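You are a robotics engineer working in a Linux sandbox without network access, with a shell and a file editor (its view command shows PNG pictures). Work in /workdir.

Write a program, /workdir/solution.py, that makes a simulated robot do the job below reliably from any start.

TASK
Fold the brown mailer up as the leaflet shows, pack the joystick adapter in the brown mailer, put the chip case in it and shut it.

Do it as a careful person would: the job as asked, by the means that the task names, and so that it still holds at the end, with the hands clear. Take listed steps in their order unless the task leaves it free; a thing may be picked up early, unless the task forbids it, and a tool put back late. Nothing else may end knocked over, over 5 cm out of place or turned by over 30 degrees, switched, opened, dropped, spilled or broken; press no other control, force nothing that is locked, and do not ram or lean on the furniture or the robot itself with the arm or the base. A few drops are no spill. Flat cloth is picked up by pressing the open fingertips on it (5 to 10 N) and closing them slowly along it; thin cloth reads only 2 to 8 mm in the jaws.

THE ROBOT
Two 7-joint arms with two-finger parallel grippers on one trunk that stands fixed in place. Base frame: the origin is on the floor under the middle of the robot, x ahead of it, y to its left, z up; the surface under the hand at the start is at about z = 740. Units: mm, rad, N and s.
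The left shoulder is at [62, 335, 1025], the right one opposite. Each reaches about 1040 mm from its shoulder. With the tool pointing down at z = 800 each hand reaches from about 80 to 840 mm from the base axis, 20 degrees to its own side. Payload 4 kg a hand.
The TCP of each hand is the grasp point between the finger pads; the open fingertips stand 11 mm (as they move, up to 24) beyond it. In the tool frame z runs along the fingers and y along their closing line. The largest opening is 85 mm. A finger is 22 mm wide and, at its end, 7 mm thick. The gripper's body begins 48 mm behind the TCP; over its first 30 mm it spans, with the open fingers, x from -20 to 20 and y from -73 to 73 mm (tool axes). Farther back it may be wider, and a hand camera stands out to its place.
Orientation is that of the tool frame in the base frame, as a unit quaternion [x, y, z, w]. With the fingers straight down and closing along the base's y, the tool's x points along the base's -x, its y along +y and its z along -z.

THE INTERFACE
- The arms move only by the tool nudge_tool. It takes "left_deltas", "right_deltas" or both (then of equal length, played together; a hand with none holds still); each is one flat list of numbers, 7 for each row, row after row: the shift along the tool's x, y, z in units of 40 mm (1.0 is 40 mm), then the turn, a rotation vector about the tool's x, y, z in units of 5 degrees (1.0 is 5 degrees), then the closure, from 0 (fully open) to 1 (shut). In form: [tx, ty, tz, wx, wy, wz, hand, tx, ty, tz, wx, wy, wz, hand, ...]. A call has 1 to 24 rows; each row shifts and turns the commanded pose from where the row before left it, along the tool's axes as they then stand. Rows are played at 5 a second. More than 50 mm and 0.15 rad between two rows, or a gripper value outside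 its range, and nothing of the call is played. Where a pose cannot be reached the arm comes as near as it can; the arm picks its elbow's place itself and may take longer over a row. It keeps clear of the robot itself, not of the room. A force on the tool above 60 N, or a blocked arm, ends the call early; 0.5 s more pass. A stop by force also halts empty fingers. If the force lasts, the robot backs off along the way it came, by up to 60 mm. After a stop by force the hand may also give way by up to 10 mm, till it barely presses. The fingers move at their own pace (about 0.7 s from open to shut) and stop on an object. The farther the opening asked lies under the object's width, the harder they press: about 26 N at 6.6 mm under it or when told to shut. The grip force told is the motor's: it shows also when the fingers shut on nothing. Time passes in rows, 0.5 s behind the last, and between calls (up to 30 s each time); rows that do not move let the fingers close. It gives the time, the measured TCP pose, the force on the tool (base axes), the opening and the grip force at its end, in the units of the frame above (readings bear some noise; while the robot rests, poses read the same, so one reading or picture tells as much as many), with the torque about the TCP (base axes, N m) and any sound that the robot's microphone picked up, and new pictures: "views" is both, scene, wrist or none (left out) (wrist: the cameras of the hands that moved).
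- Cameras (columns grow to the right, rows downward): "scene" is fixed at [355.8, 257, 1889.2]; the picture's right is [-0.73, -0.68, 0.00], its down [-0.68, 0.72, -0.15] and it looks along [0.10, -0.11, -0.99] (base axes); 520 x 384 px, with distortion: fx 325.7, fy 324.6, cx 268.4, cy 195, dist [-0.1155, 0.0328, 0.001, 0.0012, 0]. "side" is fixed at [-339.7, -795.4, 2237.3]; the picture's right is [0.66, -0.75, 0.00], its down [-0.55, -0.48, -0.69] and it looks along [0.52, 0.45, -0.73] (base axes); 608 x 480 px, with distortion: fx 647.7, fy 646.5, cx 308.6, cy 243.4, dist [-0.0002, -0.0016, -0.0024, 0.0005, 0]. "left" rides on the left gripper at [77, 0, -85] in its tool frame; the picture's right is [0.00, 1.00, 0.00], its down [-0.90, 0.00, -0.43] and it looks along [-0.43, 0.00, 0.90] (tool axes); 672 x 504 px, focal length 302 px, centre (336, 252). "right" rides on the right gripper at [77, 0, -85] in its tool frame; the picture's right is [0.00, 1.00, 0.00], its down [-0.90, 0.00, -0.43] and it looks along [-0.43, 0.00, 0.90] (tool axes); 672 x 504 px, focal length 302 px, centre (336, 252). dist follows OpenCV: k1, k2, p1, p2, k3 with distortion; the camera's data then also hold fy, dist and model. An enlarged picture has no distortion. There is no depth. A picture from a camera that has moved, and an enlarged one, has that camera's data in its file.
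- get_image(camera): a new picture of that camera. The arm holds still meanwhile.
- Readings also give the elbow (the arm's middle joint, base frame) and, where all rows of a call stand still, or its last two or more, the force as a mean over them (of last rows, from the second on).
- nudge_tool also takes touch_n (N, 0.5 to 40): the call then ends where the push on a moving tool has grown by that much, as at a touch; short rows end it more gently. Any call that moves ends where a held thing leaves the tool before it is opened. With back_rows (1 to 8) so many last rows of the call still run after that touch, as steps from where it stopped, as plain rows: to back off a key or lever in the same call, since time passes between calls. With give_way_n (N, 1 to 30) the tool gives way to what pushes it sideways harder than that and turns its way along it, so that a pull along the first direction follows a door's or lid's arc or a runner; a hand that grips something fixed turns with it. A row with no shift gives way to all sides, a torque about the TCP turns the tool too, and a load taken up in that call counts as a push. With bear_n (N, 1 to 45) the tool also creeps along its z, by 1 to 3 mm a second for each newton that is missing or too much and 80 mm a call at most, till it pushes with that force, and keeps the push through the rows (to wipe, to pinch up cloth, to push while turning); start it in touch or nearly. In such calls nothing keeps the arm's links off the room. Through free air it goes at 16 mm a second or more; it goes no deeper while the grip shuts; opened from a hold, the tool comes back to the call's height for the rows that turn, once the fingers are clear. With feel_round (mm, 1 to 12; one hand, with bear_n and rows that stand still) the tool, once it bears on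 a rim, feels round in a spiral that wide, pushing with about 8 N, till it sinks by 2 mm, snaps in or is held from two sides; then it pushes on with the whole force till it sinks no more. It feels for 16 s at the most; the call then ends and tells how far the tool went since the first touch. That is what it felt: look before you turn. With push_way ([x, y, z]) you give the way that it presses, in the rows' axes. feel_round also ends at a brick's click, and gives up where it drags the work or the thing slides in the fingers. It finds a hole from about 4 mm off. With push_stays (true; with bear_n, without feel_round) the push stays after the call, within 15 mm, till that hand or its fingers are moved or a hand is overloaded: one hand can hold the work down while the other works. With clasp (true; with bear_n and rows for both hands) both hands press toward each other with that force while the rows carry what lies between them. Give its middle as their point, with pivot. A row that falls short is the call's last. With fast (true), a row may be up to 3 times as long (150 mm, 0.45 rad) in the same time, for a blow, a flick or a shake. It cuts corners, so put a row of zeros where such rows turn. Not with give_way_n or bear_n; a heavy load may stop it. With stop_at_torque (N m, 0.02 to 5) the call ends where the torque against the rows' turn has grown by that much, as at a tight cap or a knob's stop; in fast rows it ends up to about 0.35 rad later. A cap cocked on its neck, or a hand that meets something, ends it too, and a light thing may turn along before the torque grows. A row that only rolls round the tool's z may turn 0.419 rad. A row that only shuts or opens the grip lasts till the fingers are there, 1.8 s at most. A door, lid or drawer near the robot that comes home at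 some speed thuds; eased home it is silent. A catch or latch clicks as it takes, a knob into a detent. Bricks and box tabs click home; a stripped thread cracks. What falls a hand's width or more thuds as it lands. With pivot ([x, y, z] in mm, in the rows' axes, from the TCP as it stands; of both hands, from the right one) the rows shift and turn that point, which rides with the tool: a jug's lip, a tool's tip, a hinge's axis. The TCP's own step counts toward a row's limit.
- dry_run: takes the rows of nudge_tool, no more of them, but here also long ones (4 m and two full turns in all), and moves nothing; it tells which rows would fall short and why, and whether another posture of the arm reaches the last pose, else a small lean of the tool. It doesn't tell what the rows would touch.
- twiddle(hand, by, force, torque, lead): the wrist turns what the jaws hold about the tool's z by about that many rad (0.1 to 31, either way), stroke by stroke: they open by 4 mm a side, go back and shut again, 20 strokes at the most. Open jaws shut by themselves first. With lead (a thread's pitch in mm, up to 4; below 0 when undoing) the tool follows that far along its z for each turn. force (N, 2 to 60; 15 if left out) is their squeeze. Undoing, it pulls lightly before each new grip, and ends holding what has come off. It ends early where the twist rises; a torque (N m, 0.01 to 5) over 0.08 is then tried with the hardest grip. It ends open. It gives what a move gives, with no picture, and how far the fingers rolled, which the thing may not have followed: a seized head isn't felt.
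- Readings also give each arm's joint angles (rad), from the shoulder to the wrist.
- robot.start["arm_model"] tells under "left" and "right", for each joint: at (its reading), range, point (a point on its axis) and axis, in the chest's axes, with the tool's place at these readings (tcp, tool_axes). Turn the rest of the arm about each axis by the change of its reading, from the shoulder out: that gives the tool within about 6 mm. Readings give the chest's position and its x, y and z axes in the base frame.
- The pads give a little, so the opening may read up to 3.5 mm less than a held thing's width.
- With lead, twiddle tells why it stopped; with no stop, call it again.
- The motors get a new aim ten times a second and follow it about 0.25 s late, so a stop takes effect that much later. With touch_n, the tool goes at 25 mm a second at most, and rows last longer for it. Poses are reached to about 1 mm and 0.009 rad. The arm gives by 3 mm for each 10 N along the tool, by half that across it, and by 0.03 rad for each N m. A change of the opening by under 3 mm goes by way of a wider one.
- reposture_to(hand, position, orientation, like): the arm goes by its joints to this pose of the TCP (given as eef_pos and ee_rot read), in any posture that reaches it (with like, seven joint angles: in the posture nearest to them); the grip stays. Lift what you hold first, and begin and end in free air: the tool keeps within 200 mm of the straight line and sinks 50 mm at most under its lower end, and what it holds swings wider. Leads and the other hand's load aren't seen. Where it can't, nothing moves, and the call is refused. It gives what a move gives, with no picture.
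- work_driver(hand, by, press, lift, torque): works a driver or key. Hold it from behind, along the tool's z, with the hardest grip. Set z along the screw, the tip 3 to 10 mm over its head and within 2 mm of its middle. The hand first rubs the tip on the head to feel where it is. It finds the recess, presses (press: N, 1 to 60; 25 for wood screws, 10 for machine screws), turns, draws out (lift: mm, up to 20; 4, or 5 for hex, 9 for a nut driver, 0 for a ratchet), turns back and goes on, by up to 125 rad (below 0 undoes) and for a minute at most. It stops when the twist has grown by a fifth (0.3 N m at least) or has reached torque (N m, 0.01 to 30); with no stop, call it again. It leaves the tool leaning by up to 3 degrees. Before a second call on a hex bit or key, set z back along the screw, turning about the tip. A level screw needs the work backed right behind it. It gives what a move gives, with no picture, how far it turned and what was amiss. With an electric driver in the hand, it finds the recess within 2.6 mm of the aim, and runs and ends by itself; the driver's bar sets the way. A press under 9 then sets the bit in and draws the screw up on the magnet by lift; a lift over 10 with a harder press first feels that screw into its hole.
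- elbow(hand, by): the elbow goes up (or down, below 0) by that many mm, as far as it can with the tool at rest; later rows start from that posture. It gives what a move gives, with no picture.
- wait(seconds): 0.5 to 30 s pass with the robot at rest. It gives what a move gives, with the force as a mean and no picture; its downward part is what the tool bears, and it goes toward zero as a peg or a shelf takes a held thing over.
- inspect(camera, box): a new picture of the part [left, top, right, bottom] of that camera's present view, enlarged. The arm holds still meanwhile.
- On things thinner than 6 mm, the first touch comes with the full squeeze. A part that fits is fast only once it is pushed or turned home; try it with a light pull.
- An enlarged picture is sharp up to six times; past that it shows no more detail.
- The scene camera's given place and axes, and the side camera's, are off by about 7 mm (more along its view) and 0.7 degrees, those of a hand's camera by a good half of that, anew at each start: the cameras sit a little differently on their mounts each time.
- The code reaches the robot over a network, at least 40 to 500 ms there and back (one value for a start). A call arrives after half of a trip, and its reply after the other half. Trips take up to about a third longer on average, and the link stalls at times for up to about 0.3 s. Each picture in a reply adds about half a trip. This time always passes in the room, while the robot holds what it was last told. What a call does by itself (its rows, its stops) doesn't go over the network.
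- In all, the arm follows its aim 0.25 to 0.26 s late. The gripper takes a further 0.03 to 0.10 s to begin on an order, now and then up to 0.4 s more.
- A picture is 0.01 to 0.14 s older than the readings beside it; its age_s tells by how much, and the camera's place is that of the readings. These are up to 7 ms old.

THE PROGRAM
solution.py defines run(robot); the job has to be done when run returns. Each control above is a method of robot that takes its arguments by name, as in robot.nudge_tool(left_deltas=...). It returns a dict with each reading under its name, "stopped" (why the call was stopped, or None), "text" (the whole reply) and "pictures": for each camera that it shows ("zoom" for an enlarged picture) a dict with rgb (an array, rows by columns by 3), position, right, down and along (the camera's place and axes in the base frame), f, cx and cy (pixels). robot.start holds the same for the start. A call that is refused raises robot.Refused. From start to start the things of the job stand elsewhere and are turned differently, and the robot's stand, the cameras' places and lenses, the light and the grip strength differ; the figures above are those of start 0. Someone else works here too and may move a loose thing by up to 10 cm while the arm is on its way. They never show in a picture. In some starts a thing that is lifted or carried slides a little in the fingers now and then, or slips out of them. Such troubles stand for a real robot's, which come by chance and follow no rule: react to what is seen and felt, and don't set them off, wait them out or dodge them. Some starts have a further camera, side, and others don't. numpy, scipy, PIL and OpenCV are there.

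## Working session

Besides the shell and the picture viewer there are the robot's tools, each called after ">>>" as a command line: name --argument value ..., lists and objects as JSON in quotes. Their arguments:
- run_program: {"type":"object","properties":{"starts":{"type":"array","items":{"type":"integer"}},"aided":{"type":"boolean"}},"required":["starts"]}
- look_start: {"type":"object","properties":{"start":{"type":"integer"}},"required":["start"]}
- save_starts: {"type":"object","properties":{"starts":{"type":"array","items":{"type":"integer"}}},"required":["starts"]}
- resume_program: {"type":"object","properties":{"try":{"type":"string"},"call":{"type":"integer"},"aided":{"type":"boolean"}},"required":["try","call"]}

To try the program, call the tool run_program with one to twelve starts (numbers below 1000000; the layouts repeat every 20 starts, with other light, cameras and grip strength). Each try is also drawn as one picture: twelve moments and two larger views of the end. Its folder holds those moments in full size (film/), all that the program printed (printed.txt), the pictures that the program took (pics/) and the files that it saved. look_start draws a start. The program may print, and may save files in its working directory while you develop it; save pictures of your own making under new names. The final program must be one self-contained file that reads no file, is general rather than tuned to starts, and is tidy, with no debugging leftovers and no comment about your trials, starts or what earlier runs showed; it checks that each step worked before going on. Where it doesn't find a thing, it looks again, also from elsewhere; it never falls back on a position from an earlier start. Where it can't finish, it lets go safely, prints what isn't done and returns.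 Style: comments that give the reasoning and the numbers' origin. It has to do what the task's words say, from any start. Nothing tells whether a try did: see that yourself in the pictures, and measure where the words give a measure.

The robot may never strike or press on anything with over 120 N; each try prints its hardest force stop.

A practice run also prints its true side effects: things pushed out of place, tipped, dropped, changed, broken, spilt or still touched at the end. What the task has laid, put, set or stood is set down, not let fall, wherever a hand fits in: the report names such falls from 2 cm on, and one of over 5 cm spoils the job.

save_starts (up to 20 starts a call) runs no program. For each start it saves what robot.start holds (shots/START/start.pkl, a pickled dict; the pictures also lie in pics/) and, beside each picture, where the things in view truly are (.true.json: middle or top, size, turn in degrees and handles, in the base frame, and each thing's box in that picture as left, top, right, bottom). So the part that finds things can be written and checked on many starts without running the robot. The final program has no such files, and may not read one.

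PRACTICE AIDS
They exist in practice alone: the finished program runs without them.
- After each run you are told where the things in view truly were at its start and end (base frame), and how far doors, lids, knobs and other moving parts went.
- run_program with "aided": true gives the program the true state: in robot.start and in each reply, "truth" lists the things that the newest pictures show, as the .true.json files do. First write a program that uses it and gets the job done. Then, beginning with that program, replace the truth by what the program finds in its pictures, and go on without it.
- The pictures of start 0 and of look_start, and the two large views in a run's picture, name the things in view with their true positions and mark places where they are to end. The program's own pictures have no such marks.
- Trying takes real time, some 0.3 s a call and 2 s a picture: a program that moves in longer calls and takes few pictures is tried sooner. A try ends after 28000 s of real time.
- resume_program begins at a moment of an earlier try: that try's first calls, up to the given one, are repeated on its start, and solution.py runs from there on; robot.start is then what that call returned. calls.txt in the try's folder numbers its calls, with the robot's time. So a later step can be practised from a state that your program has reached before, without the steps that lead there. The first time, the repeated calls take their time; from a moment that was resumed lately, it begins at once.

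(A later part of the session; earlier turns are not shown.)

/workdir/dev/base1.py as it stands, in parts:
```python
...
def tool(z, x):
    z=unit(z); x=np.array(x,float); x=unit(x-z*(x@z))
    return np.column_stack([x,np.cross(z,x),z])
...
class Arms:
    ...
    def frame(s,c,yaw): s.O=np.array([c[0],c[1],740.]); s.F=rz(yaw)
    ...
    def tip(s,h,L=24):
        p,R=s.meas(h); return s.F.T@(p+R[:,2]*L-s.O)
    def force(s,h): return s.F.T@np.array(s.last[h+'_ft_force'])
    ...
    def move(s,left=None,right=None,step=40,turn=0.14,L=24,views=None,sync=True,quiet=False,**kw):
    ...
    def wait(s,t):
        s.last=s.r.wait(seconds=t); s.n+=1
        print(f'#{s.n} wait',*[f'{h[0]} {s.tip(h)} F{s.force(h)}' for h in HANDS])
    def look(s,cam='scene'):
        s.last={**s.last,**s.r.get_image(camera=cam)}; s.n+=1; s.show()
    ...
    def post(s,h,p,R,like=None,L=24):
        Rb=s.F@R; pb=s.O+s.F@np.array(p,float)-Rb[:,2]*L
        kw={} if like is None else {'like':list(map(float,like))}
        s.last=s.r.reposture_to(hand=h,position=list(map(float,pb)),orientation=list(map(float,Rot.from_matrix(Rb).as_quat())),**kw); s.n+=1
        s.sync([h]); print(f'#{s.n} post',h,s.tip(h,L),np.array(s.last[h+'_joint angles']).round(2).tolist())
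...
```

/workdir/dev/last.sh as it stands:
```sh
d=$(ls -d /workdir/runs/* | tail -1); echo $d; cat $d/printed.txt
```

```bash
cd /workdir; cat dev/base1.py > solution.py; cat >> solution.py <<'EOF'
def run(robot):
    a=Arms(robot); a.frame((478,65),-79)
    RL=tool((0.4,0,-1),(-1,0,0)); RR=tool(D,(1,0,0))
    def on(phi,r=57.5):
        return (40,-56.5-r*np.cos(np.radians(phi))-6.5,0.3+r*np.sin(np.radians(phi))-min(phi/10,8))
    a.move(right=[((40,-127,0.3),RR),(on(0),RR,1,3),(on(0),RR,1,2)],step=3)
    a.move(right=[(on(f),RR) for f in range(3,31,3)],step=5,views='scene')
    a.wait(1)
    a.move(right=[(on(f),RR) for f in range(35,61,5)],step=8,views='scene')
    a.wait(1)
    a.move(right=[((40,-130,40),RR)],step=10,views='scene')
    a.move(right=[((40,-130,10),RR)]+[(on(p),RR) for p in range(20,91,7)],step=10,views='scene')
    a.wait(1)
    a.move(right=[((40,-130,40),RR)],step=10,views='scene')
    a.move(right=[((40,-130,20),RR)]+[(on(p),RR) for p in range(40,91,10)]+[((40,-56.5-7.5+25,43),RR)],step=10,views='scene')
    a.wait(1)
    a.move(right=[((40,-130,40),RR)],step=10,views='scene')
    a.move(right=[((40,-56.5-7.5+10,45),RR),((40,-56.5-7.5+25,43),RR),((40,-56.5-7.5+43,27),RR)],step=10,views='scene')
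    a.wait(1)
    a.move(right=[((40,-50,60),RR),((40,-130,60),RR)],step=10,views='scene')
    a.wait(20); a.look()
EOF
```

```text
(no output)
```

>>> resume_program --try "runs/007_start16" --call 6 --aided true

```text
start 16: the program ran to its end; ended at 80 s after 17 calls; force stops 0; side effects: mailer is still touched; picture: runs/008_start16/film.png
truly, at the start (base frame, mm): brown mailer middle [478.0, 65.0, 741.0], turned -79.0 degrees; joystick adapter middle [417.0, 369.0, 748.0], turned 88.0 degrees; brown mailer inside top [482.0, 66.0, 743.0], turned -79.0 degrees; chip case middle [435.0, -211.0, 748.0], turned 39.0 degrees; brown mailer right wall top middle [508.0, -90.0, 741.0], turned to 0.0 degrees (shut 90.0, open 0.0); brown mailer right inner wall middle [514.0, -123.0, 741.0], turned to 0.0 degrees (shut 90.0, open 0.0); brown mailer right outer wall middle [501.0, -57.0, 741.0], turned to -0.0 degrees (shut 90.0, open 0.0); brown mailer right back ear middle [584.0, -32.0, 741.0], turned to 0.0 degrees (shut 90.0, open 0.0); brown mailer left inner wall middle [442.0, 253.0, 741.0], turned to 0.0 degrees (shut 90.0, open 0.0); brown mailer right front ear middle [415.0, -64.0, 741.0], turned to -0.0 degrees (shut 90.0, open 0.0); brown mailer left back ear middle [540.0, 194.0, 741.0], turned to 0.0 degrees (shut 90.0, open 0.0); brown mailer left wall top middle [448.0, 220.0, 741.0], turned to 0.0 degrees (shut 90.0, open 0.0); brown mailer left lid wing middle [628.0, 200.0, 741.0], turned to 0.0 degrees (shut 90.0, open 0.0); brown mailer left outer wall middle [455.0, 187.0, 741.0], turned to -0.0 degrees (shut 90.0, open 0.0); brown mailer right lid wing middle [668.0, -5.0, 741.0], turned to 0.0 degrees (shut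 90.0, open 0.0); brown mailer back wall middle [564.0, 81.0, 741.0], turned to -0.0 degrees (shut 90.0, open 0.0)
truly, at the end (base frame, mm): brown mailer middle [479.0, 65.0, 741.0], turned -79.0 degrees; joystick adapter middle [417.0, 369.0, 748.0], turned 88.0 degrees; brown mailer inside top [482.0, 65.0, 743.0], turned -79.0 degrees; chip case middle [435.0, -211.0, 748.0], turned 39.0 degrees; brown mailer left outer wall middle [455.0, 186.0, 742.0], turned to 0.0 degrees (shut 90.0, open 0.0); brown mailer left back ear middle [541.0, 193.0, 742.0], turned to 0.1 degrees (shut 90.0, open 0.0); brown mailer left wall top middle [449.0, 220.0, 742.0], turned to -0.0 degrees (shut 90.0, open 0.0); brown mailer back wall middle [564.0, 81.0, 741.0], turned to 0.0 degrees (shut 90.0, open 0.0); brown mailer front wall middle [393.0, 48.0, 742.0], turned to -0.0 degrees (shut 90.0, open 0.0); brown mailer right front ear middle [416.0, -64.0, 742.0], turned to -0.0 degrees (shut 90.0, open 0.0); brown mailer left inner wall middle [443.0, 252.0, 742.0], turned to -0.0 degrees (shut 90.0, open 0.0); brown mailer left front ear middle [373.0, 161.0, 741.0], turned to 0.0 degrees (shut 90.0, open 0.0); brown mailer left lid wing middle [629.0, 199.0, 741.0], turned to 0.0 degrees (shut 90.0, open 0.0); brown mailer lid middle [648.0, 97.0, 742.0], turned to -0.0 degrees (shut 90.0, open 0.0); brown mailer right outer wall middle [502.0, -57.0, 742.0], turned to -0.0 degrees (shut 90.0, open 0.0); brown mailer right wall top middle [508.0, -91.0, 742.0], turned to -0.0 degrees (shut 90.0, open 0.0)
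truly, parts that move: brown mailer right wall top turns from 90 (shut) to 0 (open) degrees: 0 at the start, 0 to 0 on the way, -0 at the end; brown mailer right inner wall turns from 90 (shut) to 0 (open) degrees: 0 at the start, 0 to 0 on the way, 0 at the end; brown mailer right outer wall turns from 90 (shut) to 0 (open) degrees: -0 at the start, -0 to -0 on the way, -0 at the end; brown mailer right back ear turns from 90 (shut) to 0 (open) degrees: 0 at the start, 0 to 0 on the way, -0 at the end; brown mailer left inner wall turns from 90 (shut) to 0 (open) degrees: 0 at the start, 0 to 0 on the way, -0 at the end; brown mailer right front ear turns from 90 (shut) to 0 (open) degrees: -0 at the start, -0 to -0 on the way, -0 at the end; brown mailer left back ear turns from 90 (shut) to 0 (open) degrees: 0 at the start, 0 to 0.1 on the way, 0.1 at the end; brown mailer left wall top turns from 90 (shut) to 0 (open) degrees: 0 at the start, 0 to 0 on the way, -0 at the end
#1 r [  40.  -120.5    0.3] -> [  39.9 -121.7    2. ] e0.6 F [-0.2 -2.5  5. ] w 0.1  
#2 r [  40.  -112.8   26. ] -> [  40.4 -111.5   24.7] e0.4 F [-0.4  0.9 -0.5] w 0.1  
   T 27.6s M[0. 0. 1.] y-79.0 t0
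#3 wait l [-69.3  35.8   6.3] F[-3.6 -3.4 20.6] r [  40.3 -111.6   24.4] F[0.1 0.8 0.5]
#4 r [ 40.  -91.8  44.1] -> [ 39.8 -91.6  44.4] e0.4 F [-0.1 -0.2  0.2] w 0.1  
   T 31.4s M[0. 0. 1.] y-79.0 t0
#5 wait l [-69.3  35.9   6.3] F[-2.7 -3.5 20.3] r [ 39.7 -91.   44.4] F[-0.3  0.3 -0.6]
#6 r [  40. -130.   40.] -> [  40.  -130.    40.3] e0.6 F [ 0.7  0.1 -0.3] w 0.1  
   T 34.5s M[0. 0. 1.] y-79.0 t0
#7 r [ 40.  -63.   49.8] -> [ 40.1 -63.6  49.6] e0.3 F [ 0.5 -0.6  0.8] w 0.1  
   T 38.5s M[0. 0. 1.] y-79.0 t0
#8 wait l [-69.2  36.1   6.3] F[-2.4 -3.  19.8] r [ 40.  -63.8  49.6] F[ 0.   0.2 -0.3]
#9 r [  40. -130.   40.] -> [  39.8 -129.7   39.8] e0.4 F [ 0.6 -1.  -0.1] w 0.1  
   T 42.4s M[0. 0. 1.] y-79.0 t0
#10 r [ 40. -39.  43.] -> [ 40.6 -38.3  42.9] e0.3 F [-0.2  0.6 -0.8] w 0.1  
   T 45.9s M[0. 0. 1.] y-79.0 t0
#11 wait l [-69.1  36.2   6.3] F[-1.6 -3.  20. ] r [ 40.5 -38.4  43.2] F[-0.2 -0.4  1. ]
#12 r [  40. -130.   40.] -> [  40.1 -130.4   39.9] e0.2 F [-0.4  0.4  0.4] w 0.1  
   T 50.3s M[0. 0. 1.] y-79.0 t0
#13 r [ 40. -21.  27.] -> [ 39.7 -20.9  26. ] e0.4 F [0.6 0.1 0.5] w 0.1  
   T 53.6s M[0. 0. 1.] y-79.0 t0
#14 wait l [-69.   36.    6.3] F[-1.4 -2.5 19.7] r [ 39.8 -20.8  26.8] F[-0.3  0.6  0.1]
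#15 r [  40. -130.   60.] -> [  40.5 -129.9   59.3] e0.3 F [-0.6 -0.2 -0.3] w 0.1  
   T 58.6s M[0. 0. 1.] y-79.0 t0
#16 wait l [-69.   36.1   6.3] F[-0.6 -1.9 19.8] r [  40.3 -129.5   59.3] F[-0.5  0.1 -0.8]
   T 79.3s M[0.2 1.  1. ] y-79.0 t0
```

```bash
cd /workdir; sh dev/last.sh | cut -c1-150 | head -8
```

```text
/workdir/runs/008_start16
#1 r [  40.  -120.5    0.3] -> [  39.9 -121.7    2. ] e0.6 F [-0.2 -2.5  5. ] w 0.1  
#2 r [  40.  -112.8   26. ] -> [  40.4 -111.5   24.7] e0.4 F [-0.4  0.9 -0.5] w 0.1  
   T 27.6s M[0. 0. 1.] y-79.0 t0
#3 wait l [-69.3  35.8   6.3] F[-3.6 -3.4 20.6] r [  40.3 -111.6   24.4] F[0.1 0.8 0.5]
#4 r [ 40.  -91.8  44.1] -> [ 39.8 -91.6  44.4] e0.4 F [-0.1 -0.2  0.2] w 0.1  
   T 31.4s M[0. 0. 1.] y-79.0 t0
#5 wait l [-69.3  35.9   6.3] F[-2.7 -3.5 20.3] r [ 39.7 -91.   44.4] F[-0.3  0.3 -0.6]
```

```bash
cd /workdir; cat dev/base1.py > solution.py; cat >> solution.py <<'EOF'
def run(robot):
    a=Arms(robot); a.frame((478,65),-79)
    RR=tool(D,(0,-1,0))
    def on(phi,r=58):
        return (40,-56.5-r*np.cos(np.radians(phi))-11,0.3+r*np.sin(np.radians(phi))-min(phi/10,8))
    a.move(right=[((40,-137,8),RR),((40,-134,0.3),RR,1,3),((40,-134,0.3),RR,1,2),(on(0),RR,1,3),(on(0),RR,1,2)],step=3)
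    print(a.last['right_joint angles'])
    a.move(right=[(on(f),RR) for f in range(3,31,3)],step=5,views='scene')
    r=robot.inspect(camera='left',box=[0,100,300,325])
    a.move(right=[(on(f),RR) for f in range(35,61,5)],step=8,views='scene')
    a.wait(1)
    a.move(right=[((40,-135,40),RR)],step=10,views='scene')
    a.move(right=[((40,-135,10),RR)]+[(on(p),RR) for p in range(20,91,7)],step=10,views='scene')
    a.wait(1)
    a.move(right=[((40,-135,40),RR)],step=10,views='scene')
    a.move(right=[((40,-135,20),RR)]+[(on(p),RR) for p in range(40,91,10)]+[((40,-56.5-11+25,43),RR)],step=10,views='scene')
    a.wait(1)
    a.move(right=[((40,-135,40),RR)],step=10,views='scene')
    a.move(right=[((40,-56.5-11+10,45),RR),((40,-56.5-11+25,43),RR),((40,-56.5-11+43,27),RR)],step=10,views='scene')
    a.wait(1)
    a.move(right=[((40,-50,60),RR),((40,-135,60),RR)],step=10,views='scene')
    a.wait(10); a.look()
EOF
```

```text
(no output)
```

>>> resume_program --try "runs/007_start16" --call 6 --aided true

```text
start 16: the program ran to its end; ended at 71 s after 17 calls; force stops 0; side effects: mailer is still touched; picture: runs/009_start16/film.png
truly, at the start (base frame, mm): brown mailer middle [478.0, 65.0, 741.0], turned -79.0 degrees; joystick adapter middle [417.0, 369.0, 748.0], turned 88.0 degrees; brown mailer inside top [482.0, 66.0, 743.0], turned -79.0 degrees; chip case middle [435.0, -211.0, 748.0], turned 39.0 degrees; brown mailer right wall top middle [508.0, -90.0, 741.0], turned to 0.0 degrees (shut 90.0, open 0.0); brown mailer right inner wall middle [514.0, -123.0, 741.0], turned to 0.0 degrees (shut 90.0, open 0.0); brown mailer right outer wall middle [501.0, -57.0, 741.0], turned to -0.0 degrees (shut 90.0, open 0.0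); brown mailer right back ear middle [584.0, -32.0, 741.0], turned to 0.0 degrees (shut 90.0, open 0.0); brown mailer left inner wall middle [442.0, 253.0, 741.0], turned to 0.0 degrees (shut 90.0, open 0.0); brown mailer right front ear middle [415.0, -64.0, 741.0], turned to -0.0 degrees (shut 90.0, open 0.0); brown mailer left back ear middle [540.0, 194.0, 741.0], turned to 0.0 degrees (shut 90.0, open 0.0); brown mailer left wall top middle [448.0, 220.0, 741.0], turned to 0.0 degrees (shut 90.0, open 0.0); brown mailer left lid wing middle [628.0, 200.0, 741.0], turned to 0.0 degrees (shut 90.0, open 0.0); brown mailer left outer wall middle [455.0, 187.0, 741.0], turned to -0.0 degrees (shut 90.0, open 0.0); brown mailer right lid wing middle [668.0, -5.0, 741.0], turned to 0.0 degrees (shut 90.0, open 0.0); brown mailer back wall middle [564.0, 81.0, 741.0], turned to -0.0 degrees (shut 90.0, open 0.0)
truly, at the end (base frame, mm): brown mailer middle [481.0, 64.0, 741.0], turned -78.0 degrees; joystick adapter middle [417.0, 369.0, 748.0], turned 88.0 degrees; brown mailer inside top [485.0, 65.0, 743.0], turned -78.0 degrees; chip case middle [435.0, -211.0, 748.0], turned 39.0 degrees; brown mailer left outer wall middle [455.0, 186.0, 742.0], turned to 0.0 degrees (shut 90.0, open 0.0); brown mailer left back ear middle [541.0, 194.0, 742.0], turned to 0.0 degrees (shut 90.0, open 0.0); brown mailer left wall top middle [448.0, 219.0, 742.0], turned to -0.0 degrees (shut 90.0, open 0.0); brown mailer back wall middle [566.0, 82.0, 741.0], turned to 0.0 degrees (shut 90.0, open 0.0); brown mailer front wall middle [396.0, 46.0, 742.0], turned to 0.9 degrees (shut 90.0, open 0.0); brown mailer left inner wall middle [441.0, 251.0, 742.0], turned to -0.0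 degrees (shut 90.0, open 0.0); brown mailer right front ear middle [420.0, -66.0, 742.0], turned to -0.0 degrees (shut 90.0, open 0.0); brown mailer left front ear middle [373.0, 159.0, 742.0], turned to 0.0 degrees (shut 90.0, open 0.0); brown mailer left lid wing middle [629.0, 202.0, 741.0], turned to 0.0 degrees (shut 90.0, open 0.0); brown mailer lid middle [649.0, 100.0, 742.0], turned to -0.0 degrees (shut 90.0, open 0.0); brown mailer right outer wall middle [506.0, -57.0, 742.0], turned to -0.0 degrees (shut 90.0, open 0.0); brown mailer right wall top middle [513.0, -90.0, 742.0], turned to -0.0 degrees (shut 90.0, open 0.0)
truly, parts that move: brown mailer right wall top turns from 90 (shut) to 0 (open) degrees: 0 at the start, 0 to 0 on the way, -0 at the end; brown mailer right inner wall turns from 90 (shut) to 0 (open) degrees: 0 at the start, 0 to 0 on the way, 0 at the end; brown mailer right outer wall turns from 90 (shut) to 0 (open) degrees: -0 at the start, -0 to -0 on the way, -0 at the end; brown mailer right back ear turns from 90 (shut) to 0 (open) degrees: 0 at the start, 0 to 0 on the way, -0 at the end; brown mailer left inner wall turns from 90 (shut) to 0 (open) degrees: 0 at the start, 0 to 0 on the way, -0 at the end; brown mailer right front ear turns from 90 (shut) to 0 (open) degrees: -0 at the start, -0 to -0 on the way, -0 at the end; brown mailer left back ear turns from 90 (shut) to 0 (open) degrees: 0 at the start, 0 to 0 on the way, 0 at the end; brown mailer left wall top turns from 90 (shut) to 0 (open) degrees: 0 at the start, 0 to 0 on the way, -0 at the end
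#1 r [  40.  -125.5    0.3] -> [  41.2 -127.5    0.2] e0.6 F [ 0.7 -3.3  0.8] w 0.1  
[1.395, 0.908, 0.909, 1.869, -0.946, 0.878, -2.953]
#2 r [  40.  -117.7   26.3] -> [  39.2 -115.4   27.3] e0.3 F [-0.5 -0.2  0.9] w 0.1  
   T 30.6s M[1.4 1.8 1. ] y-78.0 t0 fw=1
#3 r [ 40.  -96.5  44.5] -> [ 39.9 -96.3  44.7] e0.2 F [ 0.3  1.3 -0.7] w 0.1  
   T 32.8s M[1.6 2.8 1. ] y-78.0 t0 fw=1
#4 wait l [-69.1  36.5   6.3] F[-1.1 -1.2 18.6] r [ 39.9 -96.7  44.5] F[ 0.4 -0.4  0.4]
#5 r [  40. -135.   40.] -> [  40.3 -135.1   39.9] e0.3 F [ 0.3 -0.4 -0.1] w 0.1  
   T 36.0s M[1.6 2.8 1. ] y-78.0 t0 fw=1
#6 r [ 40.  -67.5  50.3] -> [ 40.2 -67.5  49.3] e0.6 F [-0.5  0.5  0.1] w 0.1  
   T 39.7s M[1.6 2.8 1. ] y-78.0 t0 fw=1
#7 wait l [-69.1  36.5   6.3] F[-1.4 -1.1 19.3] r [ 40.1 -67.5  49.6] F[-0.6 -0.8 -0.1]
#8 r [  40. -135.   40.] -> [  39.9 -135.7   39.7] e0.4 F [ 0.4  0.2 -0.5] w 0.1  
   T 43.5s M[1.6 2.8 1. ] y-78.0 t0 fw=1
#9 r [ 40.  -42.5  43. ] -> [ 39.4 -42.5  42.1] e0.4 F [-1.   0.5 -0.1] w 0.1  
   T 47.1s M[1.6 2.8 1. ] y-78.0 t0 fw=1
#10 wait l [-69.1  36.6   6.3] F[-1.3 -1.3 19.7] r [ 39.3 -42.6  42.1] F[-0.3  0.4  0.1]
#11 r [  40. -135.   40.] -> [  40.  -135.6   40.4] e0.4 F [-0.  -0.2  0.3] w 0.1  
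   T 51.5s M[1.6 2.8 1. ] y-78.0 t0 fw=1
#12 r [ 40.  -24.5  27. ] -> [ 39.5 -23.4  27.4] e0.3 F [-0.2  0.5  0.5] w 0.1  
   T 54.8s M[1.6 2.8 1. ] y-78.0 t0 fw=1
#13 wait l [-69.   36.6   6.3] F[-1.  -1.6 19.8] r [ 39.5 -23.9  27.8] F[-0.2  0.5  0.3]
#14 r [  40. -135.   60.] -> [  40.3 -133.9   59.9] e0.1 F [ 0.5 -0.1  0.5] w 0.1  
   T 60.0s M[1.6 2.8 1. ] y-78.0 t0 fw=1
#15 wait l [-69.   36.7   6.3] F[-0.7 -1.3 18.4] r [  40.4 -134.    59.5] F[-0.2 -0.3 -0.3]
   T 70.7s M[1.6 2.8 1. ] y-78.0 t0 fw=1
```

```bash
cd /workdir; cat >> dev/base1.py <<'EOF'
def ang(a,name):
    for t in a.last.get('truth') or []:
        if t['name']=='brown mailer '+name: return t['now']
EOF
cat dev/base1.py > solution.py; cat >> solution.py <<'EOF'
def run(robot):
    a=Arms(robot); a.frame((478,65),-79)
    RL=tool((0,-0.3,-1),(0,1,0)); RR=tool(D,(0,-1,0))
    a.move(right=[((200,-100,200),None,1)])
    a.post('right',(30,-140,100),RR)
    a.post('left',(0,85,100),RL,L=11)
    a.move(left=[((0,85,9),RL,0)],L=11)
    a.move(left=[(a.tip('left',11),RL,0,2)],L=11,bear_n=25,push_stays=True,push_way=list(RL.T@D))
    def on(phi,r=57.5):
        return (30,-56.5-r*np.cos(np.radians(phi))-11,0.3+r*np.sin(np.radians(phi))-min(phi/10,8))
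    a.move(right=[((30,-137,8),RR,1),((30,-134,0.3),RR,1,2),((30,-134,0.3),RR,1,2),(on(0),RR,1,3),(on(0),RR,1,2)])
    a.move(right=[(on(f),RR) for f in range(3,31,3)],step=5,views='scene')
    r=robot.inspect(camera='left',box=[236,200,436,350])
    if (ang(a,'front wall') or 20)<10: return
    a.move(right=[(on(f),RR) for f in range(35,61,5)],step=8,views='scene')
    a.wait(1)
    a.move(right=[((30,-135,40),RR)],step=20,views='scene')
    a.move(right=[((30,-135,10),RR)]+[(on(p),RR) for p in range(20,91,7)],step=20,views='scene')
    a.wait(1)
    a.move(right=[((30,-135,40),RR)],step=20,views='scene')
    a.move(right=[((30,-135,20),RR)]+[(on(p),RR) for p in range(40,91,10)]+[((30,-56.5-11+25,43),RR)],step=20,views='scene')
    a.wait(1)
    a.move(right=[((30,-135,40),RR)],step=20,views='scene')
    a.move(right=[((30,-56.5-11+10,45),RR),((30,-56.5-11+25,43),RR),((30,-56.5-11+43,27),RR)],step=20,views='scene')
    a.wait(1)
    a.move(right=[((30,-50,60),RR),((30,-135,60),RR)],step=20,views='scene')
    a.wait(10); a.look()
EOF
```

```text
(no output)
```

>>> run_program --starts '[16]' --aided true

```text
start 16: the program ran to its end; ended at 18 s after 8 calls; force stops 0; side effects: mailer front is still touched; mailer back is still touched; picture: runs/010_start16/film.png
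truly, at the start (base frame, mm): brown mailer middle [478.0, 65.0, 741.0], turned -79.0 degrees; joystick adapter middle [417.0, 369.0, 748.0], turned 88.0 degrees; brown mailer inside top [482.0, 66.0, 743.0], turned -79.0 degrees; chip case middle [435.0, -211.0, 748.0], turned 39.0 degrees; brown mailer right wall top middle [508.0, -90.0, 741.0], turned to 0.0 degrees (shut 90.0, open 0.0); brown mailer right inner wall middle [514.0, -123.0, 741.0], turned to 0.0 degrees (shut 90.0, open 0.0); brown mailer right outer wall middle [501.0, -57.0, 741.0], turned to -0.0 degrees (shut 90.0, open 0.0); brown mailer right back ear middle [584.0, -32.0, 741.0], turned to 0.0 degrees (shut 90.0, open 0.0); brown mailer left inner wall middle [442.0, 253.0, 741.0], turned to 0.0 degrees (shut 90.0, open 0.0); brown mailer right front ear middle [415.0, -64.0, 741.0], turned to -0.0 degrees (shut 90.0, open 0.0); brown mailer left back ear middle [540.0, 194.0, 741.0], turned to 0.0 degrees (shut 90.0, open 0.0); brown mailer left wall top middle [448.0, 220.0, 741.0], turned to 0.0 degrees (shut 90.0, open 0.0); brown mailer left lid wing middle [628.0, 200.0, 741.0], turned to 0.0 degrees (shut 90.0, open 0.0); brown mailer left outer wall middle [455.0, 187.0, 741.0], turned to -0.0 degrees (shut 90.0, open 0.0); brown mailer right lid wing middle [668.0, -5.0, 741.0], turned to 0.0 degrees (shut 90.0, open 0.0); brown mailer back wall middle [564.0, 81.0, 741.0], turned to -0.0 degrees (shut 90.0, open 0.0)
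truly, at the end (base frame, mm): brown mailer middle [482.0, 65.0, 748.0], turned -79.0 degrees; joystick adapter middle [417.0, 369.0, 748.0], turned 88.0 degrees; brown mailer inside top [486.0, 65.0, 749.0], turned -79.0 degrees; chip case middle [435.0, -211.0, 748.0], turned 39.0 degrees; brown mailer back wall middle [567.0, 81.0, 741.0], turned to 7.1 degrees (shut 90.0, open 0.0); brown mailer front wall middle [398.0, 48.0, 761.0], turned to 2.8 degrees (shut 90.0, open 0.0); brown mailer lid middle [651.0, 97.0, 741.0], turned to 0.1 degrees (shut 90.0, open 0.0); brown mailer right front ear middle [420.0, -64.0, 761.0], turned to -0.0 degrees (shut 90.0, open 0.0); brown mailer right back ear middle [587.0, -32.0, 742.0], turned to 0.1 degrees (shut 90.0, open 0.0); brown mailer left back ear middle [544.0, 194.0, 742.0], turned to 0.1 degrees (shut 90.0, open 0.0); brown mailer right lid wing middle [671.0, -5.0, 742.0], turned to 0.1 degrees (shut 90.0, open 0.0); brown mailer left lid wing middle [632.0, 200.0, 742.0], turned to 0.2 degrees (shut 90.0, open 0.0); brown mailer right outer wall middle [505.0, -57.0, 749.0], turned to 0.7 degrees (shut 90.0, open 0.0); brown mailer left outer wall middle [459.0, 186.0, 749.0], turned to 0.8 degrees (shut 90.0, open 0.0); brown mailer left front ear middle [377.0, 162.0, 761.0], turned to -0.0 degrees (shut 90.0, open 0.0); brown mailer tuck flap middle [731.0, 113.0, 742.0], turned to -0.0 degrees (shut 90.0, open 0.0)
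truly, parts that move: brown mailer right wall top turns from 90 (shut) to 0 (open) degrees: 0 at the start, 0 to 0 on the way, -0 at the end; brown mailer right inner wall turns from 90 (shut) to 0 (open) degrees: 0 at the start, 0 to 0 on the way, 0 at the end; brown mailer right outer wall turns from 90 (shut) to 0 (open) degrees: -0 at the start, -0 to 0.7 on the way, 0.7 at the end; brown mailer right back ear turns from 90 (shut) to 0 (open) degrees: 0 at the start, 0 to 0.1 on the way, 0.1 at the end; brown mailer left inner wall turns from 90 (shut) to 0 (open) degrees: 0 at the start, 0 to 0 on the way, 0 at the end; brown mailer right front ear turns from 90 (shut) to 0 (open) degrees: -0 at the start, -0 to -0 on the way, -0 at the end; brown mailer left back ear turns from 90 (shut) to 0 (open) degrees: 0 at the start, 0 to 0.1 on the way, 0.1 at the end; brown mailer left wall top turns from 90 (shut) to 0 (open) degrees: 0 at the start, 0 to 0 on the way, 0 at the end
#1 r [ 200. -100.  200.] -> [ 200.5 -100.4  200.1] e0.2 F [-0.3  0.2  0.8] w 0.0  
#2 post right [  29.5 -139.8   99.8] [0.51, 0.6, -0.54, 1.77, 0.39, 0.88, 2.11]
#3 post left [-0.3 85.2 99.8] [0.18, 1.01, -0.47, 0.99, 0.22, 1.44, -0.74]
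#4 l [ 0. 85.  9.] -> [ 0.5 84.9  8.8] e0.1 F [-0.5 -0.   0.6] w 84.8  
#5 l [ 0.5 84.9  8.8] -> [ 0.5 85.1  5.3] e0.5 F [-3.6 -3.3 15.2] w 85.7  
#6 r [  30.  -125.     0.3] -> [  31.3 -127.4   -0.1] e0.4 F [ 1.4 -4.   0.7] w 0.0  
#7 r [  30.  -117.3   26. ] -> [  30.9 -123.1   24.6] e0.6 F [  2.7 -10.6   0.9] w 0.0  
   T 17.9s M[0.8 3.9 9. ] y-79.0 t7 bw=7 fw=3 low=1 row=1
```

```bash
cd /workdir; sh dev/last.sh | cut -c1-150 | head -12
```

```text
/workdir/runs/010_start16
#1 r [ 200. -100.  200.] -> [ 200.5 -100.4  200.1] e0.2 F [-0.3  0.2  0.8] w 0.0  
#2 post right [  29.5 -139.8   99.8] [0.51, 0.6, -0.54, 1.77, 0.39, 0.88, 2.11]
#3 post left [-0.3 85.2 99.8] [0.18, 1.01, -0.47, 0.99, 0.22, 1.44, -0.74]
#4 l [ 0. 85.  9.] -> [ 0.5 84.9  8.8] e0.1 F [-0.5 -0.   0.6] w 84.8  
#5 l [ 0.5 84.9  8.8] -> [ 0.5 85.1  5.3] e0.5 F [-3.6 -3.3 15.2] w 85.7  
#6 r [  30.  -125.     0.3] -> [  31.3 -127.4   -0.1] e0.4 F [ 1.4 -4.   0.7] w 0.0  
#7 r [  30.  -117.3   26. ] -> [  30.9 -123.1   24.6] e0.6 F [  2.7 -10.6   0.9] w 0.0  
   T 17.9s M[0.8 3.9 9. ] y-79.0 t7 bw=7 fw=3 low=1 row=1
```

```bash
cd /workdir; python3 - <<'EOF'
s=open('solution.py').read()
s=s.replace("RL=tool((0,-0.3,-1),(0,1,0))","RL=tool((0.0,-0.25,-1),(0,1,0))").replace("(0,85,100)","(-20,40,100)").replace("(0,85,9)","(-20,40,7)")
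s=s.replace("RR=tool(D,(0,-1,0))","RR=tool(D,(0,-1,0)); R2=tool((0,0.5,-1),(0,-1,0))")
s=s.replace("a.post('right',(30,-140,100),RR)","a.post('right',(30,-140,100),RR)")
s=s.replace("[((30,-56.5-11+25,43),RR)]","[((30,-56.5-11+25,47),R2)]").replace("((30,-56.5-11+10,45),RR),((30,-56.5-11+25,43),RR),((30,-56.5-11+43,27),RR)","((30,-56.5-11+10,48),R2),((30,-56.5-11+25,47),R2),((30,-56.5-11+45,29),R2)").replace("((30,-50,60),RR),((30,-135,60),RR)","((30,-50,60),R2),((30,-135,60),RR)")
s=s.replace("if (ang(a,'front wall') or 20)<10: return","if (ang(a,'front wall') or 20)<5: return")
open('solution.py','w').write(s)
EOF
```

```text
(no output)
```

>>> run_program --starts '[16]' --aided true

```text
start 16: the program ran to its end; ended at 53 s after 22 calls; force stops 0; side effects: mailer is still touched; picture: runs/011_start16/film.png
truly, at the start (base frame, mm): brown mailer middle [478.0, 65.0, 741.0], turned -79.0 degrees; joystick adapter middle [417.0, 369.0, 748.0], turned 88.0 degrees; brown mailer inside top [482.0, 66.0, 743.0], turned -79.0 degrees; chip case middle [435.0, -211.0, 748.0], turned 39.0 degrees; brown mailer right wall top middle [508.0, -90.0, 741.0], turned to 0.0 degrees (shut 90.0, open 0.0); brown mailer right inner wall middle [514.0, -123.0, 741.0], turned to 0.0 degrees (shut 90.0, open 0.0); brown mailer right outer wall middle [501.0, -57.0, 741.0], turned to -0.0 degrees (shut 90.0, open 0.0); brown mailer right back ear middle [584.0, -32.0, 741.0], turned to 0.0 degrees (shut 90.0, open 0.0); brown mailer left inner wall middle [442.0, 253.0, 741.0], turned to 0.0 degrees (shut 90.0, open 0.0); brown mailer right front ear middle [415.0, -64.0, 741.0], turned to -0.0 degrees (shut 90.0, open 0.0); brown mailer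 left back ear middle [540.0, 194.0, 741.0], turned to 0.0 degrees (shut 90.0, open 0.0); brown mailer left wall top middle [448.0, 220.0, 741.0], turned to 0.0 degrees (shut 90.0, open 0.0); brown mailer left lid wing middle [628.0, 200.0, 741.0], turned to 0.0 degrees (shut 90.0, open 0.0); brown mailer left outer wall middle [455.0, 187.0, 741.0], turned to -0.0 degrees (shut 90.0, open 0.0); brown mailer right lid wing middle [668.0, -5.0, 741.0], turned to 0.0 degrees (shut 90.0, open 0.0); brown mailer back wall middle [564.0, 81.0, 741.0], turned to -0.0 degrees (shut 90.0, open 0.0)
truly, at the end (base frame, mm): brown mailer middle [486.0, 66.0, 741.0], turned -79.0 degrees; joystick adapter middle [417.0, 369.0, 748.0], turned 88.0 degrees; brown mailer inside top [490.0, 66.0, 743.0], turned -79.0 degrees; chip case middle [435.0, -211.0, 748.0], turned 39.0 degrees; brown mailer back wall middle [571.0, 83.0, 742.0], turned to 0.2 degrees (shut 90.0, open 0.0); brown mailer front wall middle [401.0, 49.0, 747.0], turned to 9.5 degrees (shut 90.0, open 0.0); brown mailer left back ear middle [547.0, 195.0, 742.0], turned to 0.1 degrees (shut 90.0, open 0.0); brown mailer left outer wall middle [461.0, 187.0, 742.0], turned to 0.8 degrees (shut 90.0, open 0.0); brown mailer right front ear middle [425.0, -64.0, 746.0], turned to -0.0 degrees (shut 90.0, open 0.0); brown mailer lid middle [655.0, 100.0, 742.0], turned to -0.1 degrees (shut 90.0, open 0.0); brown mailer right back ear middle [592.0, -30.0, 742.0], turned to 0.1 degrees (shut 90.0, open 0.0); brown mailer left wall top middle [455.0, 220.0, 742.0], turned to -0.0 degrees (shut 90.0, open 0.0); brown mailer right outer wall middle [510.0, -56.0, 742.0], turned to 0.6 degrees (shut 90.0, open 0.0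); brown mailer left lid wing middle [635.0, 202.0, 742.0], turned to 0.0 degrees (shut 90.0, open 0.0); brown mailer left front ear middle [380.0, 161.0, 746.0], turned to 0.0 degrees (shut 90.0, open 0.0); brown mailer left inner wall middle [448.0, 253.0, 743.0], turned to -0.0 degrees (shut 90.0, open 0.0)
truly, parts that move: brown mailer right wall top turns from 90 (shut) to 0 (open) degrees: 0 at the start, 0 to 0 on the way, -0 at the end; brown mailer right inner wall turns from 90 (shut) to 0 (open) degrees: 0 at the start, 0 to 0 on the way, 0 at the end; brown mailer right outer wall turns from 90 (shut) to 0 (open) degrees: -0 at the start, -0 to 0.6 on the way, 0.6 at the end; brown mailer right back ear turns from 90 (shut) to 0 (open) degrees: 0 at the start, 0 to 0.1 on the way, 0.1 at the end; brown mailer left inner wall turns from 90 (shut) to 0 (open) degrees: 0 at the start, 0 to 0 on the way, -0 at the end; brown mailer right front ear turns from 90 (shut) to 0 (open) degrees: -0 at the start, -0 to -0 on the way, -0 at the end; brown mailer left back ear turns from 90 (shut) to 0 (open) degrees: 0 at the start, 0 to 0.1 on the way, 0.1 at the end; brown mailer left wall top turns from 90 (shut) to 0 (open) degrees: 0 at the start, 0 to 0 on the way, -0 at the end
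#1 r [ 200. -100.  200.] -> [ 200.5 -100.4  200.1] e0.2 F [-0.3  0.2  0.8] w 0.0  
#2 post right [  29.4 -140.5   99.5] [0.51, 0.6, -0.54, 1.77, 0.39, 0.87, 2.11]
#3 post left [-19.9  40.4  99.7] [0.07, 0.92, -0.66, 1.28, 0.36, 1.28, -0.9]
#4 l [-20.  40.   7.] -> [-19.8  39.9   7.5] e0.1 F [-0.   0.3 -0.1] w 84.8  
#5 l [-19.8  39.9   7.5] -> [-19.9  40.4   4.9] e0.3 F [-4.4 -3.7 17.3] w 85.6  
#6 r [  30.  -125.     0.3] -> [  31.3 -127.5    0.5] e0.4 F [ 0.2 -4.   1.4] w 0.0  
#7 r [  30.  -117.3   26. ] -> [  31.6 -122.2   23.9] e0.7 F [  3.6 -11.3   0.3] w 0.0  
   T 17.6s M[0.8 3.9 7. ] y-79.0 t5 bw=5 fw=7 low=1 row=1
#8 r [ 30.  -96.2  44.1] -> [ 27.1 -88.6  47.1] e1.3 F [-0.9  0.4 -1.2] w 0.0  
   T 20.0s M[0.7 9.  1. ] y-79.0 t0 fw=10 low=1 row=1
#9 wait l [-19.7  45.9  -8.3] F[-3.1  4.9 24. ] r [ 27.  -88.9  47. ] F[ 1.2 -0.1 -0.5]
#10 r [  30. -135.   40.] -> [  30.9 -135.3   39.4] e0.2 F [-0.5 -0.4  0.5] w 0.0  
   T 23.0s M[0.7 9.  1. ] y-79.0 t0 fw=10 low=1 row=1
#11 r [ 30.  -67.5  49.8] -> [ 29.4 -66.5  50.8] e0.2 F [-0.7 -0.4  0.1] w 0.0  
   T 26.4s M[0.7 9.  1. ] y-79.0 t0 fw=10 low=1 row=1
#12 wait l [-19.6  45.6  -8.3] F[-2.9  4.4 24.5] r [ 29.3 -66.8  50.9] F[-1.   0.5 -0.7]
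#13 r [  30. -135.   40.] -> [  29.8 -135.2   39.7] e0.1 F [-0.  -0.1  0.9] w 0.0  
   T 29.5s M[0.5 8.  1. ] y-79.0 t0 fw=10 low=1 row=1
#14 r [ 30.  -42.5  47. ] -> [ 31. -42.  46.] e0.3 F [ 0.1 -0.   0.2] w 0.0  
   T 32.8s M[0.5 8.  1. ] y-79.0 t0 fw=10 low=1 row=1
#15 wait l [-19.4  45.4  -8.3] F[-3.7  4.7 24.6] r [ 30.5 -42.4  46.2] F[0.2 0.1 0.9]
#16 r [  30. -135.   40.] -> [  29.1 -135.5   41.1] e0.4 F [ 0.4 -0.4  0.5] w 0.0  
   T 36.1s M[0.5 8.  1. ] y-79.0 t0 fw=10 low=1 row=1
#17 r [ 30.  -22.5  29. ] -> [ 31.1 -21.4  26.8] e0.5 F [ 0.7 -0.  -0.2] w 0.0  
   T 38.3s M[0.5 8.  1. ] y-79.0 t0 fw=10 low=1 row=1
#18 wait l [-19.2  45.3  -8.4] F[-2.4  4.9 24.2] r [ 30.6 -22.2  27.3] F[ 0.5 -0.4  0.1]
#19 r [  30. -135.   60.] -> [  31.4 -134.8   60.7] e0.5 F [1.  0.8 1. ] w 0.0  
   T 42.4s M[0.5 8.  1. ] y-79.0 t0 fw=10 low=1 row=1
#20 wait l [-18.9  44.9  -8.5] F[-3.   4.6 23.3] r [  31.3 -134.9   60.4] F[ 0.6 -0.   0. ]
   T 53.1s M[0.5 8.  1. ] y-79.0 t0 fw=10 low=1 row=1
```

```bash
cd /workdir; sh dev/last.sh | cut -c1-150 | head -12
```

```text
/workdir/runs/011_start16
#1 r [ 200. -100.  200.] -> [ 200.5 -100.4  200.1] e0.2 F [-0.3  0.2  0.8] w 0.0  
#2 post right [  29.4 -140.5   99.5] [0.51, 0.6, -0.54, 1.77, 0.39, 0.87, 2.11]
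#3 post left [-19.9  40.4  99.7] [0.07, 0.92, -0.66, 1.28, 0.36, 1.28, -0.9]
#4 l [-20.  40.   7.] -> [-19.8  39.9   7.5] e0.1 F [-0.   0.3 -0.1] w 84.8  
#5 l [-19.8  39.9   7.5] -> [-19.9  40.4   4.9] e0.3 F [-4.4 -3.7 17.3] w 85.6  
#6 r [  30.  -125.     0.3] -> [  31.3 -127.5    0.5] e0.4 F [ 0.2 -4.   1.4] w 0.0  
#7 r [  30.  -117.3   26. ] -> [  31.6 -122.2   23.9] e0.7 F [  3.6 -11.3   0.3] w 0.0  
   T 17.6s M[0.8 3.9 7. ] y-79.0 t5 bw=5 fw=7 low=1 row=1
#8 r [ 30.  -96.2  44.1] -> [ 27.1 -88.6  47.1] e1.3 F [-0.9  0.4 -1.2] w 0.0  
   T 20.0s M[0.7 9.  1. ] y-79.0 t0 fw=10 low=1 row=1
#9 wait l [-19.7  45.9  -8.3] F[-3.1  4.9 24. ] r [ 27.  -88.9  47. ] F[ 1.2 -0.1 -0.5]
```

```bash
cd /workdir; pip list 2>/dev/null | head -30; cat dev/base1.py > solution.py; cat >> solution.py <<'EOF'
def run(robot):
    a=Arms(robot); a.frame((478,65),-79)
    RL=tool((0.35,-0.45,-1),(-1,0,0)); RR=tool(D,(0,-1,0)); R2=tool((0,0.5,-1),(0,-1,0))
    a.move(right=[((200,-100,200),None,1)],left=[((-150,50,200),None,1)])
    a.post('right',(30,-140,60),RR)
    a.post('left',(25,5,60),RL)
    a.move(left=[((25,5,10),RL)],right=[((30,-137,8),RR)])
    a.move(left=[(a.tip('left'),RL,1,2)],bear_n=20,push_stays=True,push_way=list(RL.T@D))
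    def on(phi,r=58.5):
        return (30,-56.5-r*np.cos(np.radians(phi))-11,0.3+r*np.sin(np.radians(phi))-min(phi/10,8))
    a.move(right=[((30,-134,0.3),RR,1,2),((30,-134,0.3),RR,1,2),(on(0),RR,1,3),(on(0),RR,1,2)])
    a.move(right=[(on(f),RR) for f in range(3,31,3)]+[(on(30),RR,1,3)],step=5,views='scene')
    if (ang(a,'front wall') or 20)<10: return
    a.move(right=[(on(f),RR) for f in range(35,61,5)]+[(on(60),RR,1,3)],step=8,views='scene')
    a.move(right=[((30,-135,40),RR)],step=20,views='scene')
    a.move(right=[((30,-135,20),RR)]+[(on(p),RR) for p in range(34,91,7)]+[(on(90),RR,1,3)],step=20,views='scene')
    a.move(right=[((30,-135,40),RR)],step=20,views='scene')
    a.move(right=[((30,-135,30),RR)]+[(on(p),RR) for p in range(50,91,10)]+[((30,-56.5-11+25,47),R2),((30,-56.5-11+25,47),R2,1,3)],step=20,views='scene')
    a.move(right=[((30,-135,40),RR)],step=20,views='scene')
    a.wait(10); a.look()
EOF
```

```text
(no output)
```

>>> run_program --starts '[16]' --aided true

```text
start 16: the program ran to its end; ended at 41 s after 15 calls; force stops 0; side effects: mailer is still touched; picture: runs/012_start16/film.png
truly, at the start (base frame, mm): brown mailer middle [478.0, 65.0, 741.0], turned -79.0 degrees; joystick adapter middle [417.0, 369.0, 748.0], turned 88.0 degrees; brown mailer inside top [482.0, 66.0, 743.0], turned -79.0 degrees; chip case middle [435.0, -211.0, 748.0], turned 39.0 degrees; brown mailer right wall top middle [508.0, -90.0, 741.0], turned to 0.0 degrees (shut 90.0, open 0.0); brown mailer right inner wall middle [514.0, -123.0, 741.0], turned to 0.0 degrees (shut 90.0, open 0.0); brown mailer right outer wall middle [501.0, -57.0, 741.0], turned to -0.0 degrees (shut 90.0, open 0.0); brown mailer right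 back ear middle [584.0, -32.0, 741.0], turned to 0.0 degrees (shut 90.0, open 0.0); brown mailer left inner wall middle [442.0, 253.0, 741.0], turned to 0.0 degrees (shut 90.0, open 0.0); brown mailer right front ear middle [415.0, -64.0, 741.0], turned to -0.0 degrees (shut 90.0, open 0.0); brown mailer left back ear middle [540.0, 194.0, 741.0], turned to 0.0 degrees (shut 90.0, open 0.0); brown mailer left wall top middle [448.0, 220.0, 741.0], turned to 0.0 degrees (shut 90.0, open 0.0); brown mailer left lid wing middle [628.0, 200.0, 741.0], turned to 0.0 degrees (shut 90.0, open 0.0); brown mailer left outer wall middle [455.0, 187.0, 741.0], turned to -0.0 degrees (shut 90.0, open 0.0); brown mailer right lid wing middle [668.0, -5.0, 741.0], turned to 0.0 degrees (shut 90.0, open 0.0); brown mailer back wall middle [564.0, 81.0, 741.0], turned to -0.0 degrees (shut 90.0, open 0.0)
truly, at the end (base frame, mm): brown mailer middle [480.0, 64.0, 741.0], turned -79.0 degrees; joystick adapter middle [417.0, 369.0, 748.0], turned 88.0 degrees; brown mailer inside top [484.0, 65.0, 743.0], turned -79.0 degrees; chip case middle [435.0, -211.0, 748.0], turned 39.0 degrees; brown mailer back wall middle [566.0, 81.0, 742.0], turned to 0.0 degrees (shut 90.0, open 0.0); brown mailer front wall middle [395.0, 47.0, 741.0], turned to 0.0 degrees (shut 90.0, open 0.0); brown mailer right outer wall middle [504.0, -58.0, 742.0], turned to 0.0 degrees (shut 90.0, open 0.0); brown mailer right front ear middle [419.0, -65.0, 742.0], turned to 0.0 degrees (shut 90.0, open 0.0); brown mailer right back ear middle [587.0, -32.0, 742.0], turned to 0.0 degrees (shut 90.0, open 0.0); brown mailer left outer wall middle [456.0, 186.0, 742.0], turned to 0.2 degrees (shut 90.0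, open 0.0); brown mailer right wall top middle [511.0, -91.0, 742.0], turned to -0.0 degrees (shut 90.0, open 0.0); brown mailer left back ear middle [542.0, 193.0, 742.0], turned to 0.0 degrees (shut 90.0, open 0.0); brown mailer lid middle [650.0, 98.0, 742.0], turned to -0.0 degrees (shut 90.0, open 0.0); brown mailer left front ear middle [374.0, 160.0, 742.0], turned to 0.0 degrees (shut 90.0, open 0.0); brown mailer right inner wall middle [517.0, -123.0, 742.0], turned to -0.0 degrees (shut 90.0, open 0.0); brown mailer left wall top middle [450.0, 219.0, 742.0], turned to -0.0 degrees (shut 90.0, open 0.0)
truly, parts that move: brown mailer right wall top turns from 90 (shut) to 0 (open) degrees: 0 at the start, 0 to 0 on the way, -0 at the end; brown mailer right inner wall turns from 90 (shut) to 0 (open) degrees: 0 at the start, 0 to 0 on the way, -0 at the end; brown mailer right outer wall turns from 90 (shut) to 0 (open) degrees: -0 at the start, -0 to -0 on the way, 0 at the end; brown mailer right back ear turns from 90 (shut) to 0 (open) degrees: 0 at the start, 0 to 0 on the way, 0 at the end; brown mailer left inner wall turns from 90 (shut) to 0 (open) degrees: 0 at the start, 0 to 0 on the way, 0 at the end; brown mailer right front ear turns from 90 (shut) to 0 (open) degrees: -0 at the start, -0 to -0 on the way, 0 at the end; brown mailer left back ear turns from 90 (shut) to 0 (open) degrees: 0 at the start, 0 to 0 on the way, 0 at the end; brown mailer left wall top turns from 90 (shut) to 0 (open) degrees: 0 at the start, 0 to 0 on the way, -0 at the end
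#1 l [-150.   50.  200.] -> [-149.7   49.9  200.2] e0.2 F [-0.9 -0.3  0.1] w 0.0  
#1 r [ 200. -100.  200.] -> [199.6 -99.6 199.2] e0.3 F [0.  0.2 0.5] w 0.0  
#2 post right [  29.3 -140.2   59.6] [0.54, 0.67, -0.49, 1.82, 0.44, 0.77, 2.07]
#3 post left [25.2  5.2 60.4] [0.3, 0.87, 0.01, 1.41, -0.53, 1.15, -1.83]
#4 l [25.  5. 10.] -> [24.5  5.3 10.3] e0.1 F [0.9 1.3 1. ] w 0.0  
#4 r [  30. -137.    8.] -> [  30.2 -137.9    8.2] e0.2 F [-0.2  0.2  0.9] w 0.0  
#5 l [24.5  5.3 10.3] -> [24.4  4.9  6. ] e0.1 F [-3.2 -2.3 14.5] w 0.0  
#6 r [  30.  -126.     0.3] -> [  30.  -128.5    0.2] e0.4 F [ 0.5 -3.4  1.4] w 0.0  
#7 r [  30.  -118.2   26.5] -> [  30.1 -115.3   26.3] e0.6 F [0.2 0.4 0.1] w 0.0  
   T 15.3s M[1.4 1.8 1. ] y-79.0 t0
#8 r [ 30.  -96.8  45. ] -> [ 29.4 -96.6  45.1] e0.4 F [1. 0. 0.] w 0.0  
   T 17.9s M[1.4 1.8 1. ] y-79.0 t0
#9 r [  30. -135.   40.] -> [  30.2 -134.5   41. ] e0.5 F [ 0.6 -1.   0.8] w 0.0  
   T 19.0s M[1.4 1.8 1. ] y-79.0 t0
#10 r [ 30.  -67.5  50.8] -> [ 30.1 -67.6  49.2] e0.5 F [-0.1  0.5  0.4] w 0.0  
   T 22.7s M[1.4 1.8 1. ] y-79.0 t0
#11 r [  30. -135.   40.] -> [  30.1 -135.5   40.6] e0.5 F [-0.6  0.1  0.5] w 0.0  
   T 24.2s M[1.4 1.8 1. ] y-79.0 t0
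#12 r [ 30.  -42.5  47. ] -> [ 30.6 -42.5  45.9] e0.4 F [-0.1  0.3 -0.5] w 0.0  
   T 27.9s M[1.4 1.8 1. ] y-79.0 t0
#13 r [  30. -135.   40.] -> [  29.6 -135.2   39.9] e0.4 F [-0.1  0.7  0.5] w 0.0  
   T 29.6s M[1.4 1.8 1. ] y-79.0 t0
#14 wait l [25.3  7.1  6. ] F[-3.1 -1.3 19.5] r [  29.8 -135.1   39.7] F[-0.3 -0.  -0.3]
   T 40.3s M[1.4 1.8 1. ] y-79.0 t0
```

```bash
cd /workdir; pip list 2>/dev/null | head -30 | tr -s ' ' | tr '\n' ';'; cat dev/base1.py > solution.py; cat >> solution.py <<'EOF'
def run(robot):
    a=Arms(robot); a.frame((478,65),-79)
    RR=tool(D,(0,-1,0)); R2=tool((0,0.5,-1),(0,-1,0))
    def on(phi,r=58.5):
        return np.array((30,-55-r*np.cos(np.radians(phi))-11,0.3+r*np.sin(np.radians(phi))-min(phi/10,8)))
    a.move(right=[((30,-134,0.3),RR,1,2),((30,-134,0.3),RR,1,2)])
    way=list(RR.T@(0,1,0))
    a.move(right=[(a.tip('right'),RR,1,2)],bear_n=7,push_way=way)
    p=a.tip('right')
    a.move(right=[(p+on(f)-on(0),RR,1,1) for f in (2,4,6,9,12,15,18,21,24,27,30,30,30)],bear_n=7,push_way=way,views='scene')
    if a.force('right')[1]>-3: return
    a.move(right=[(on(f),RR) for f in range(35,61,5)]+[(on(60),RR,1,3)],step=8,views='scene')
    a.look('side')
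    a.move(right=[((30,-135,40),RR)],step=20,views='scene')
    a.move(right=[((30,-135,20),RR)]+[(on(p),RR) for p in range(34,91,7)]+[(on(90),RR,1,3)],step=20,views='scene')
    a.move(right=[((30,-135,40),RR)],step=20,views='scene')
    a.move(right=[((30,-135,30),RR)]+[(on(p),RR) for p in range(50,91,10)]+[((30,-56.5-11+25,47),R2),((30,-56.5-11+25,47),R2,1,3)],step=20,views='scene')
    a.move(right=[((30,-135,40),RR)],step=20,views='scene')
    a.wait(10); a.look()
EOF
```

```text
(no output)
```

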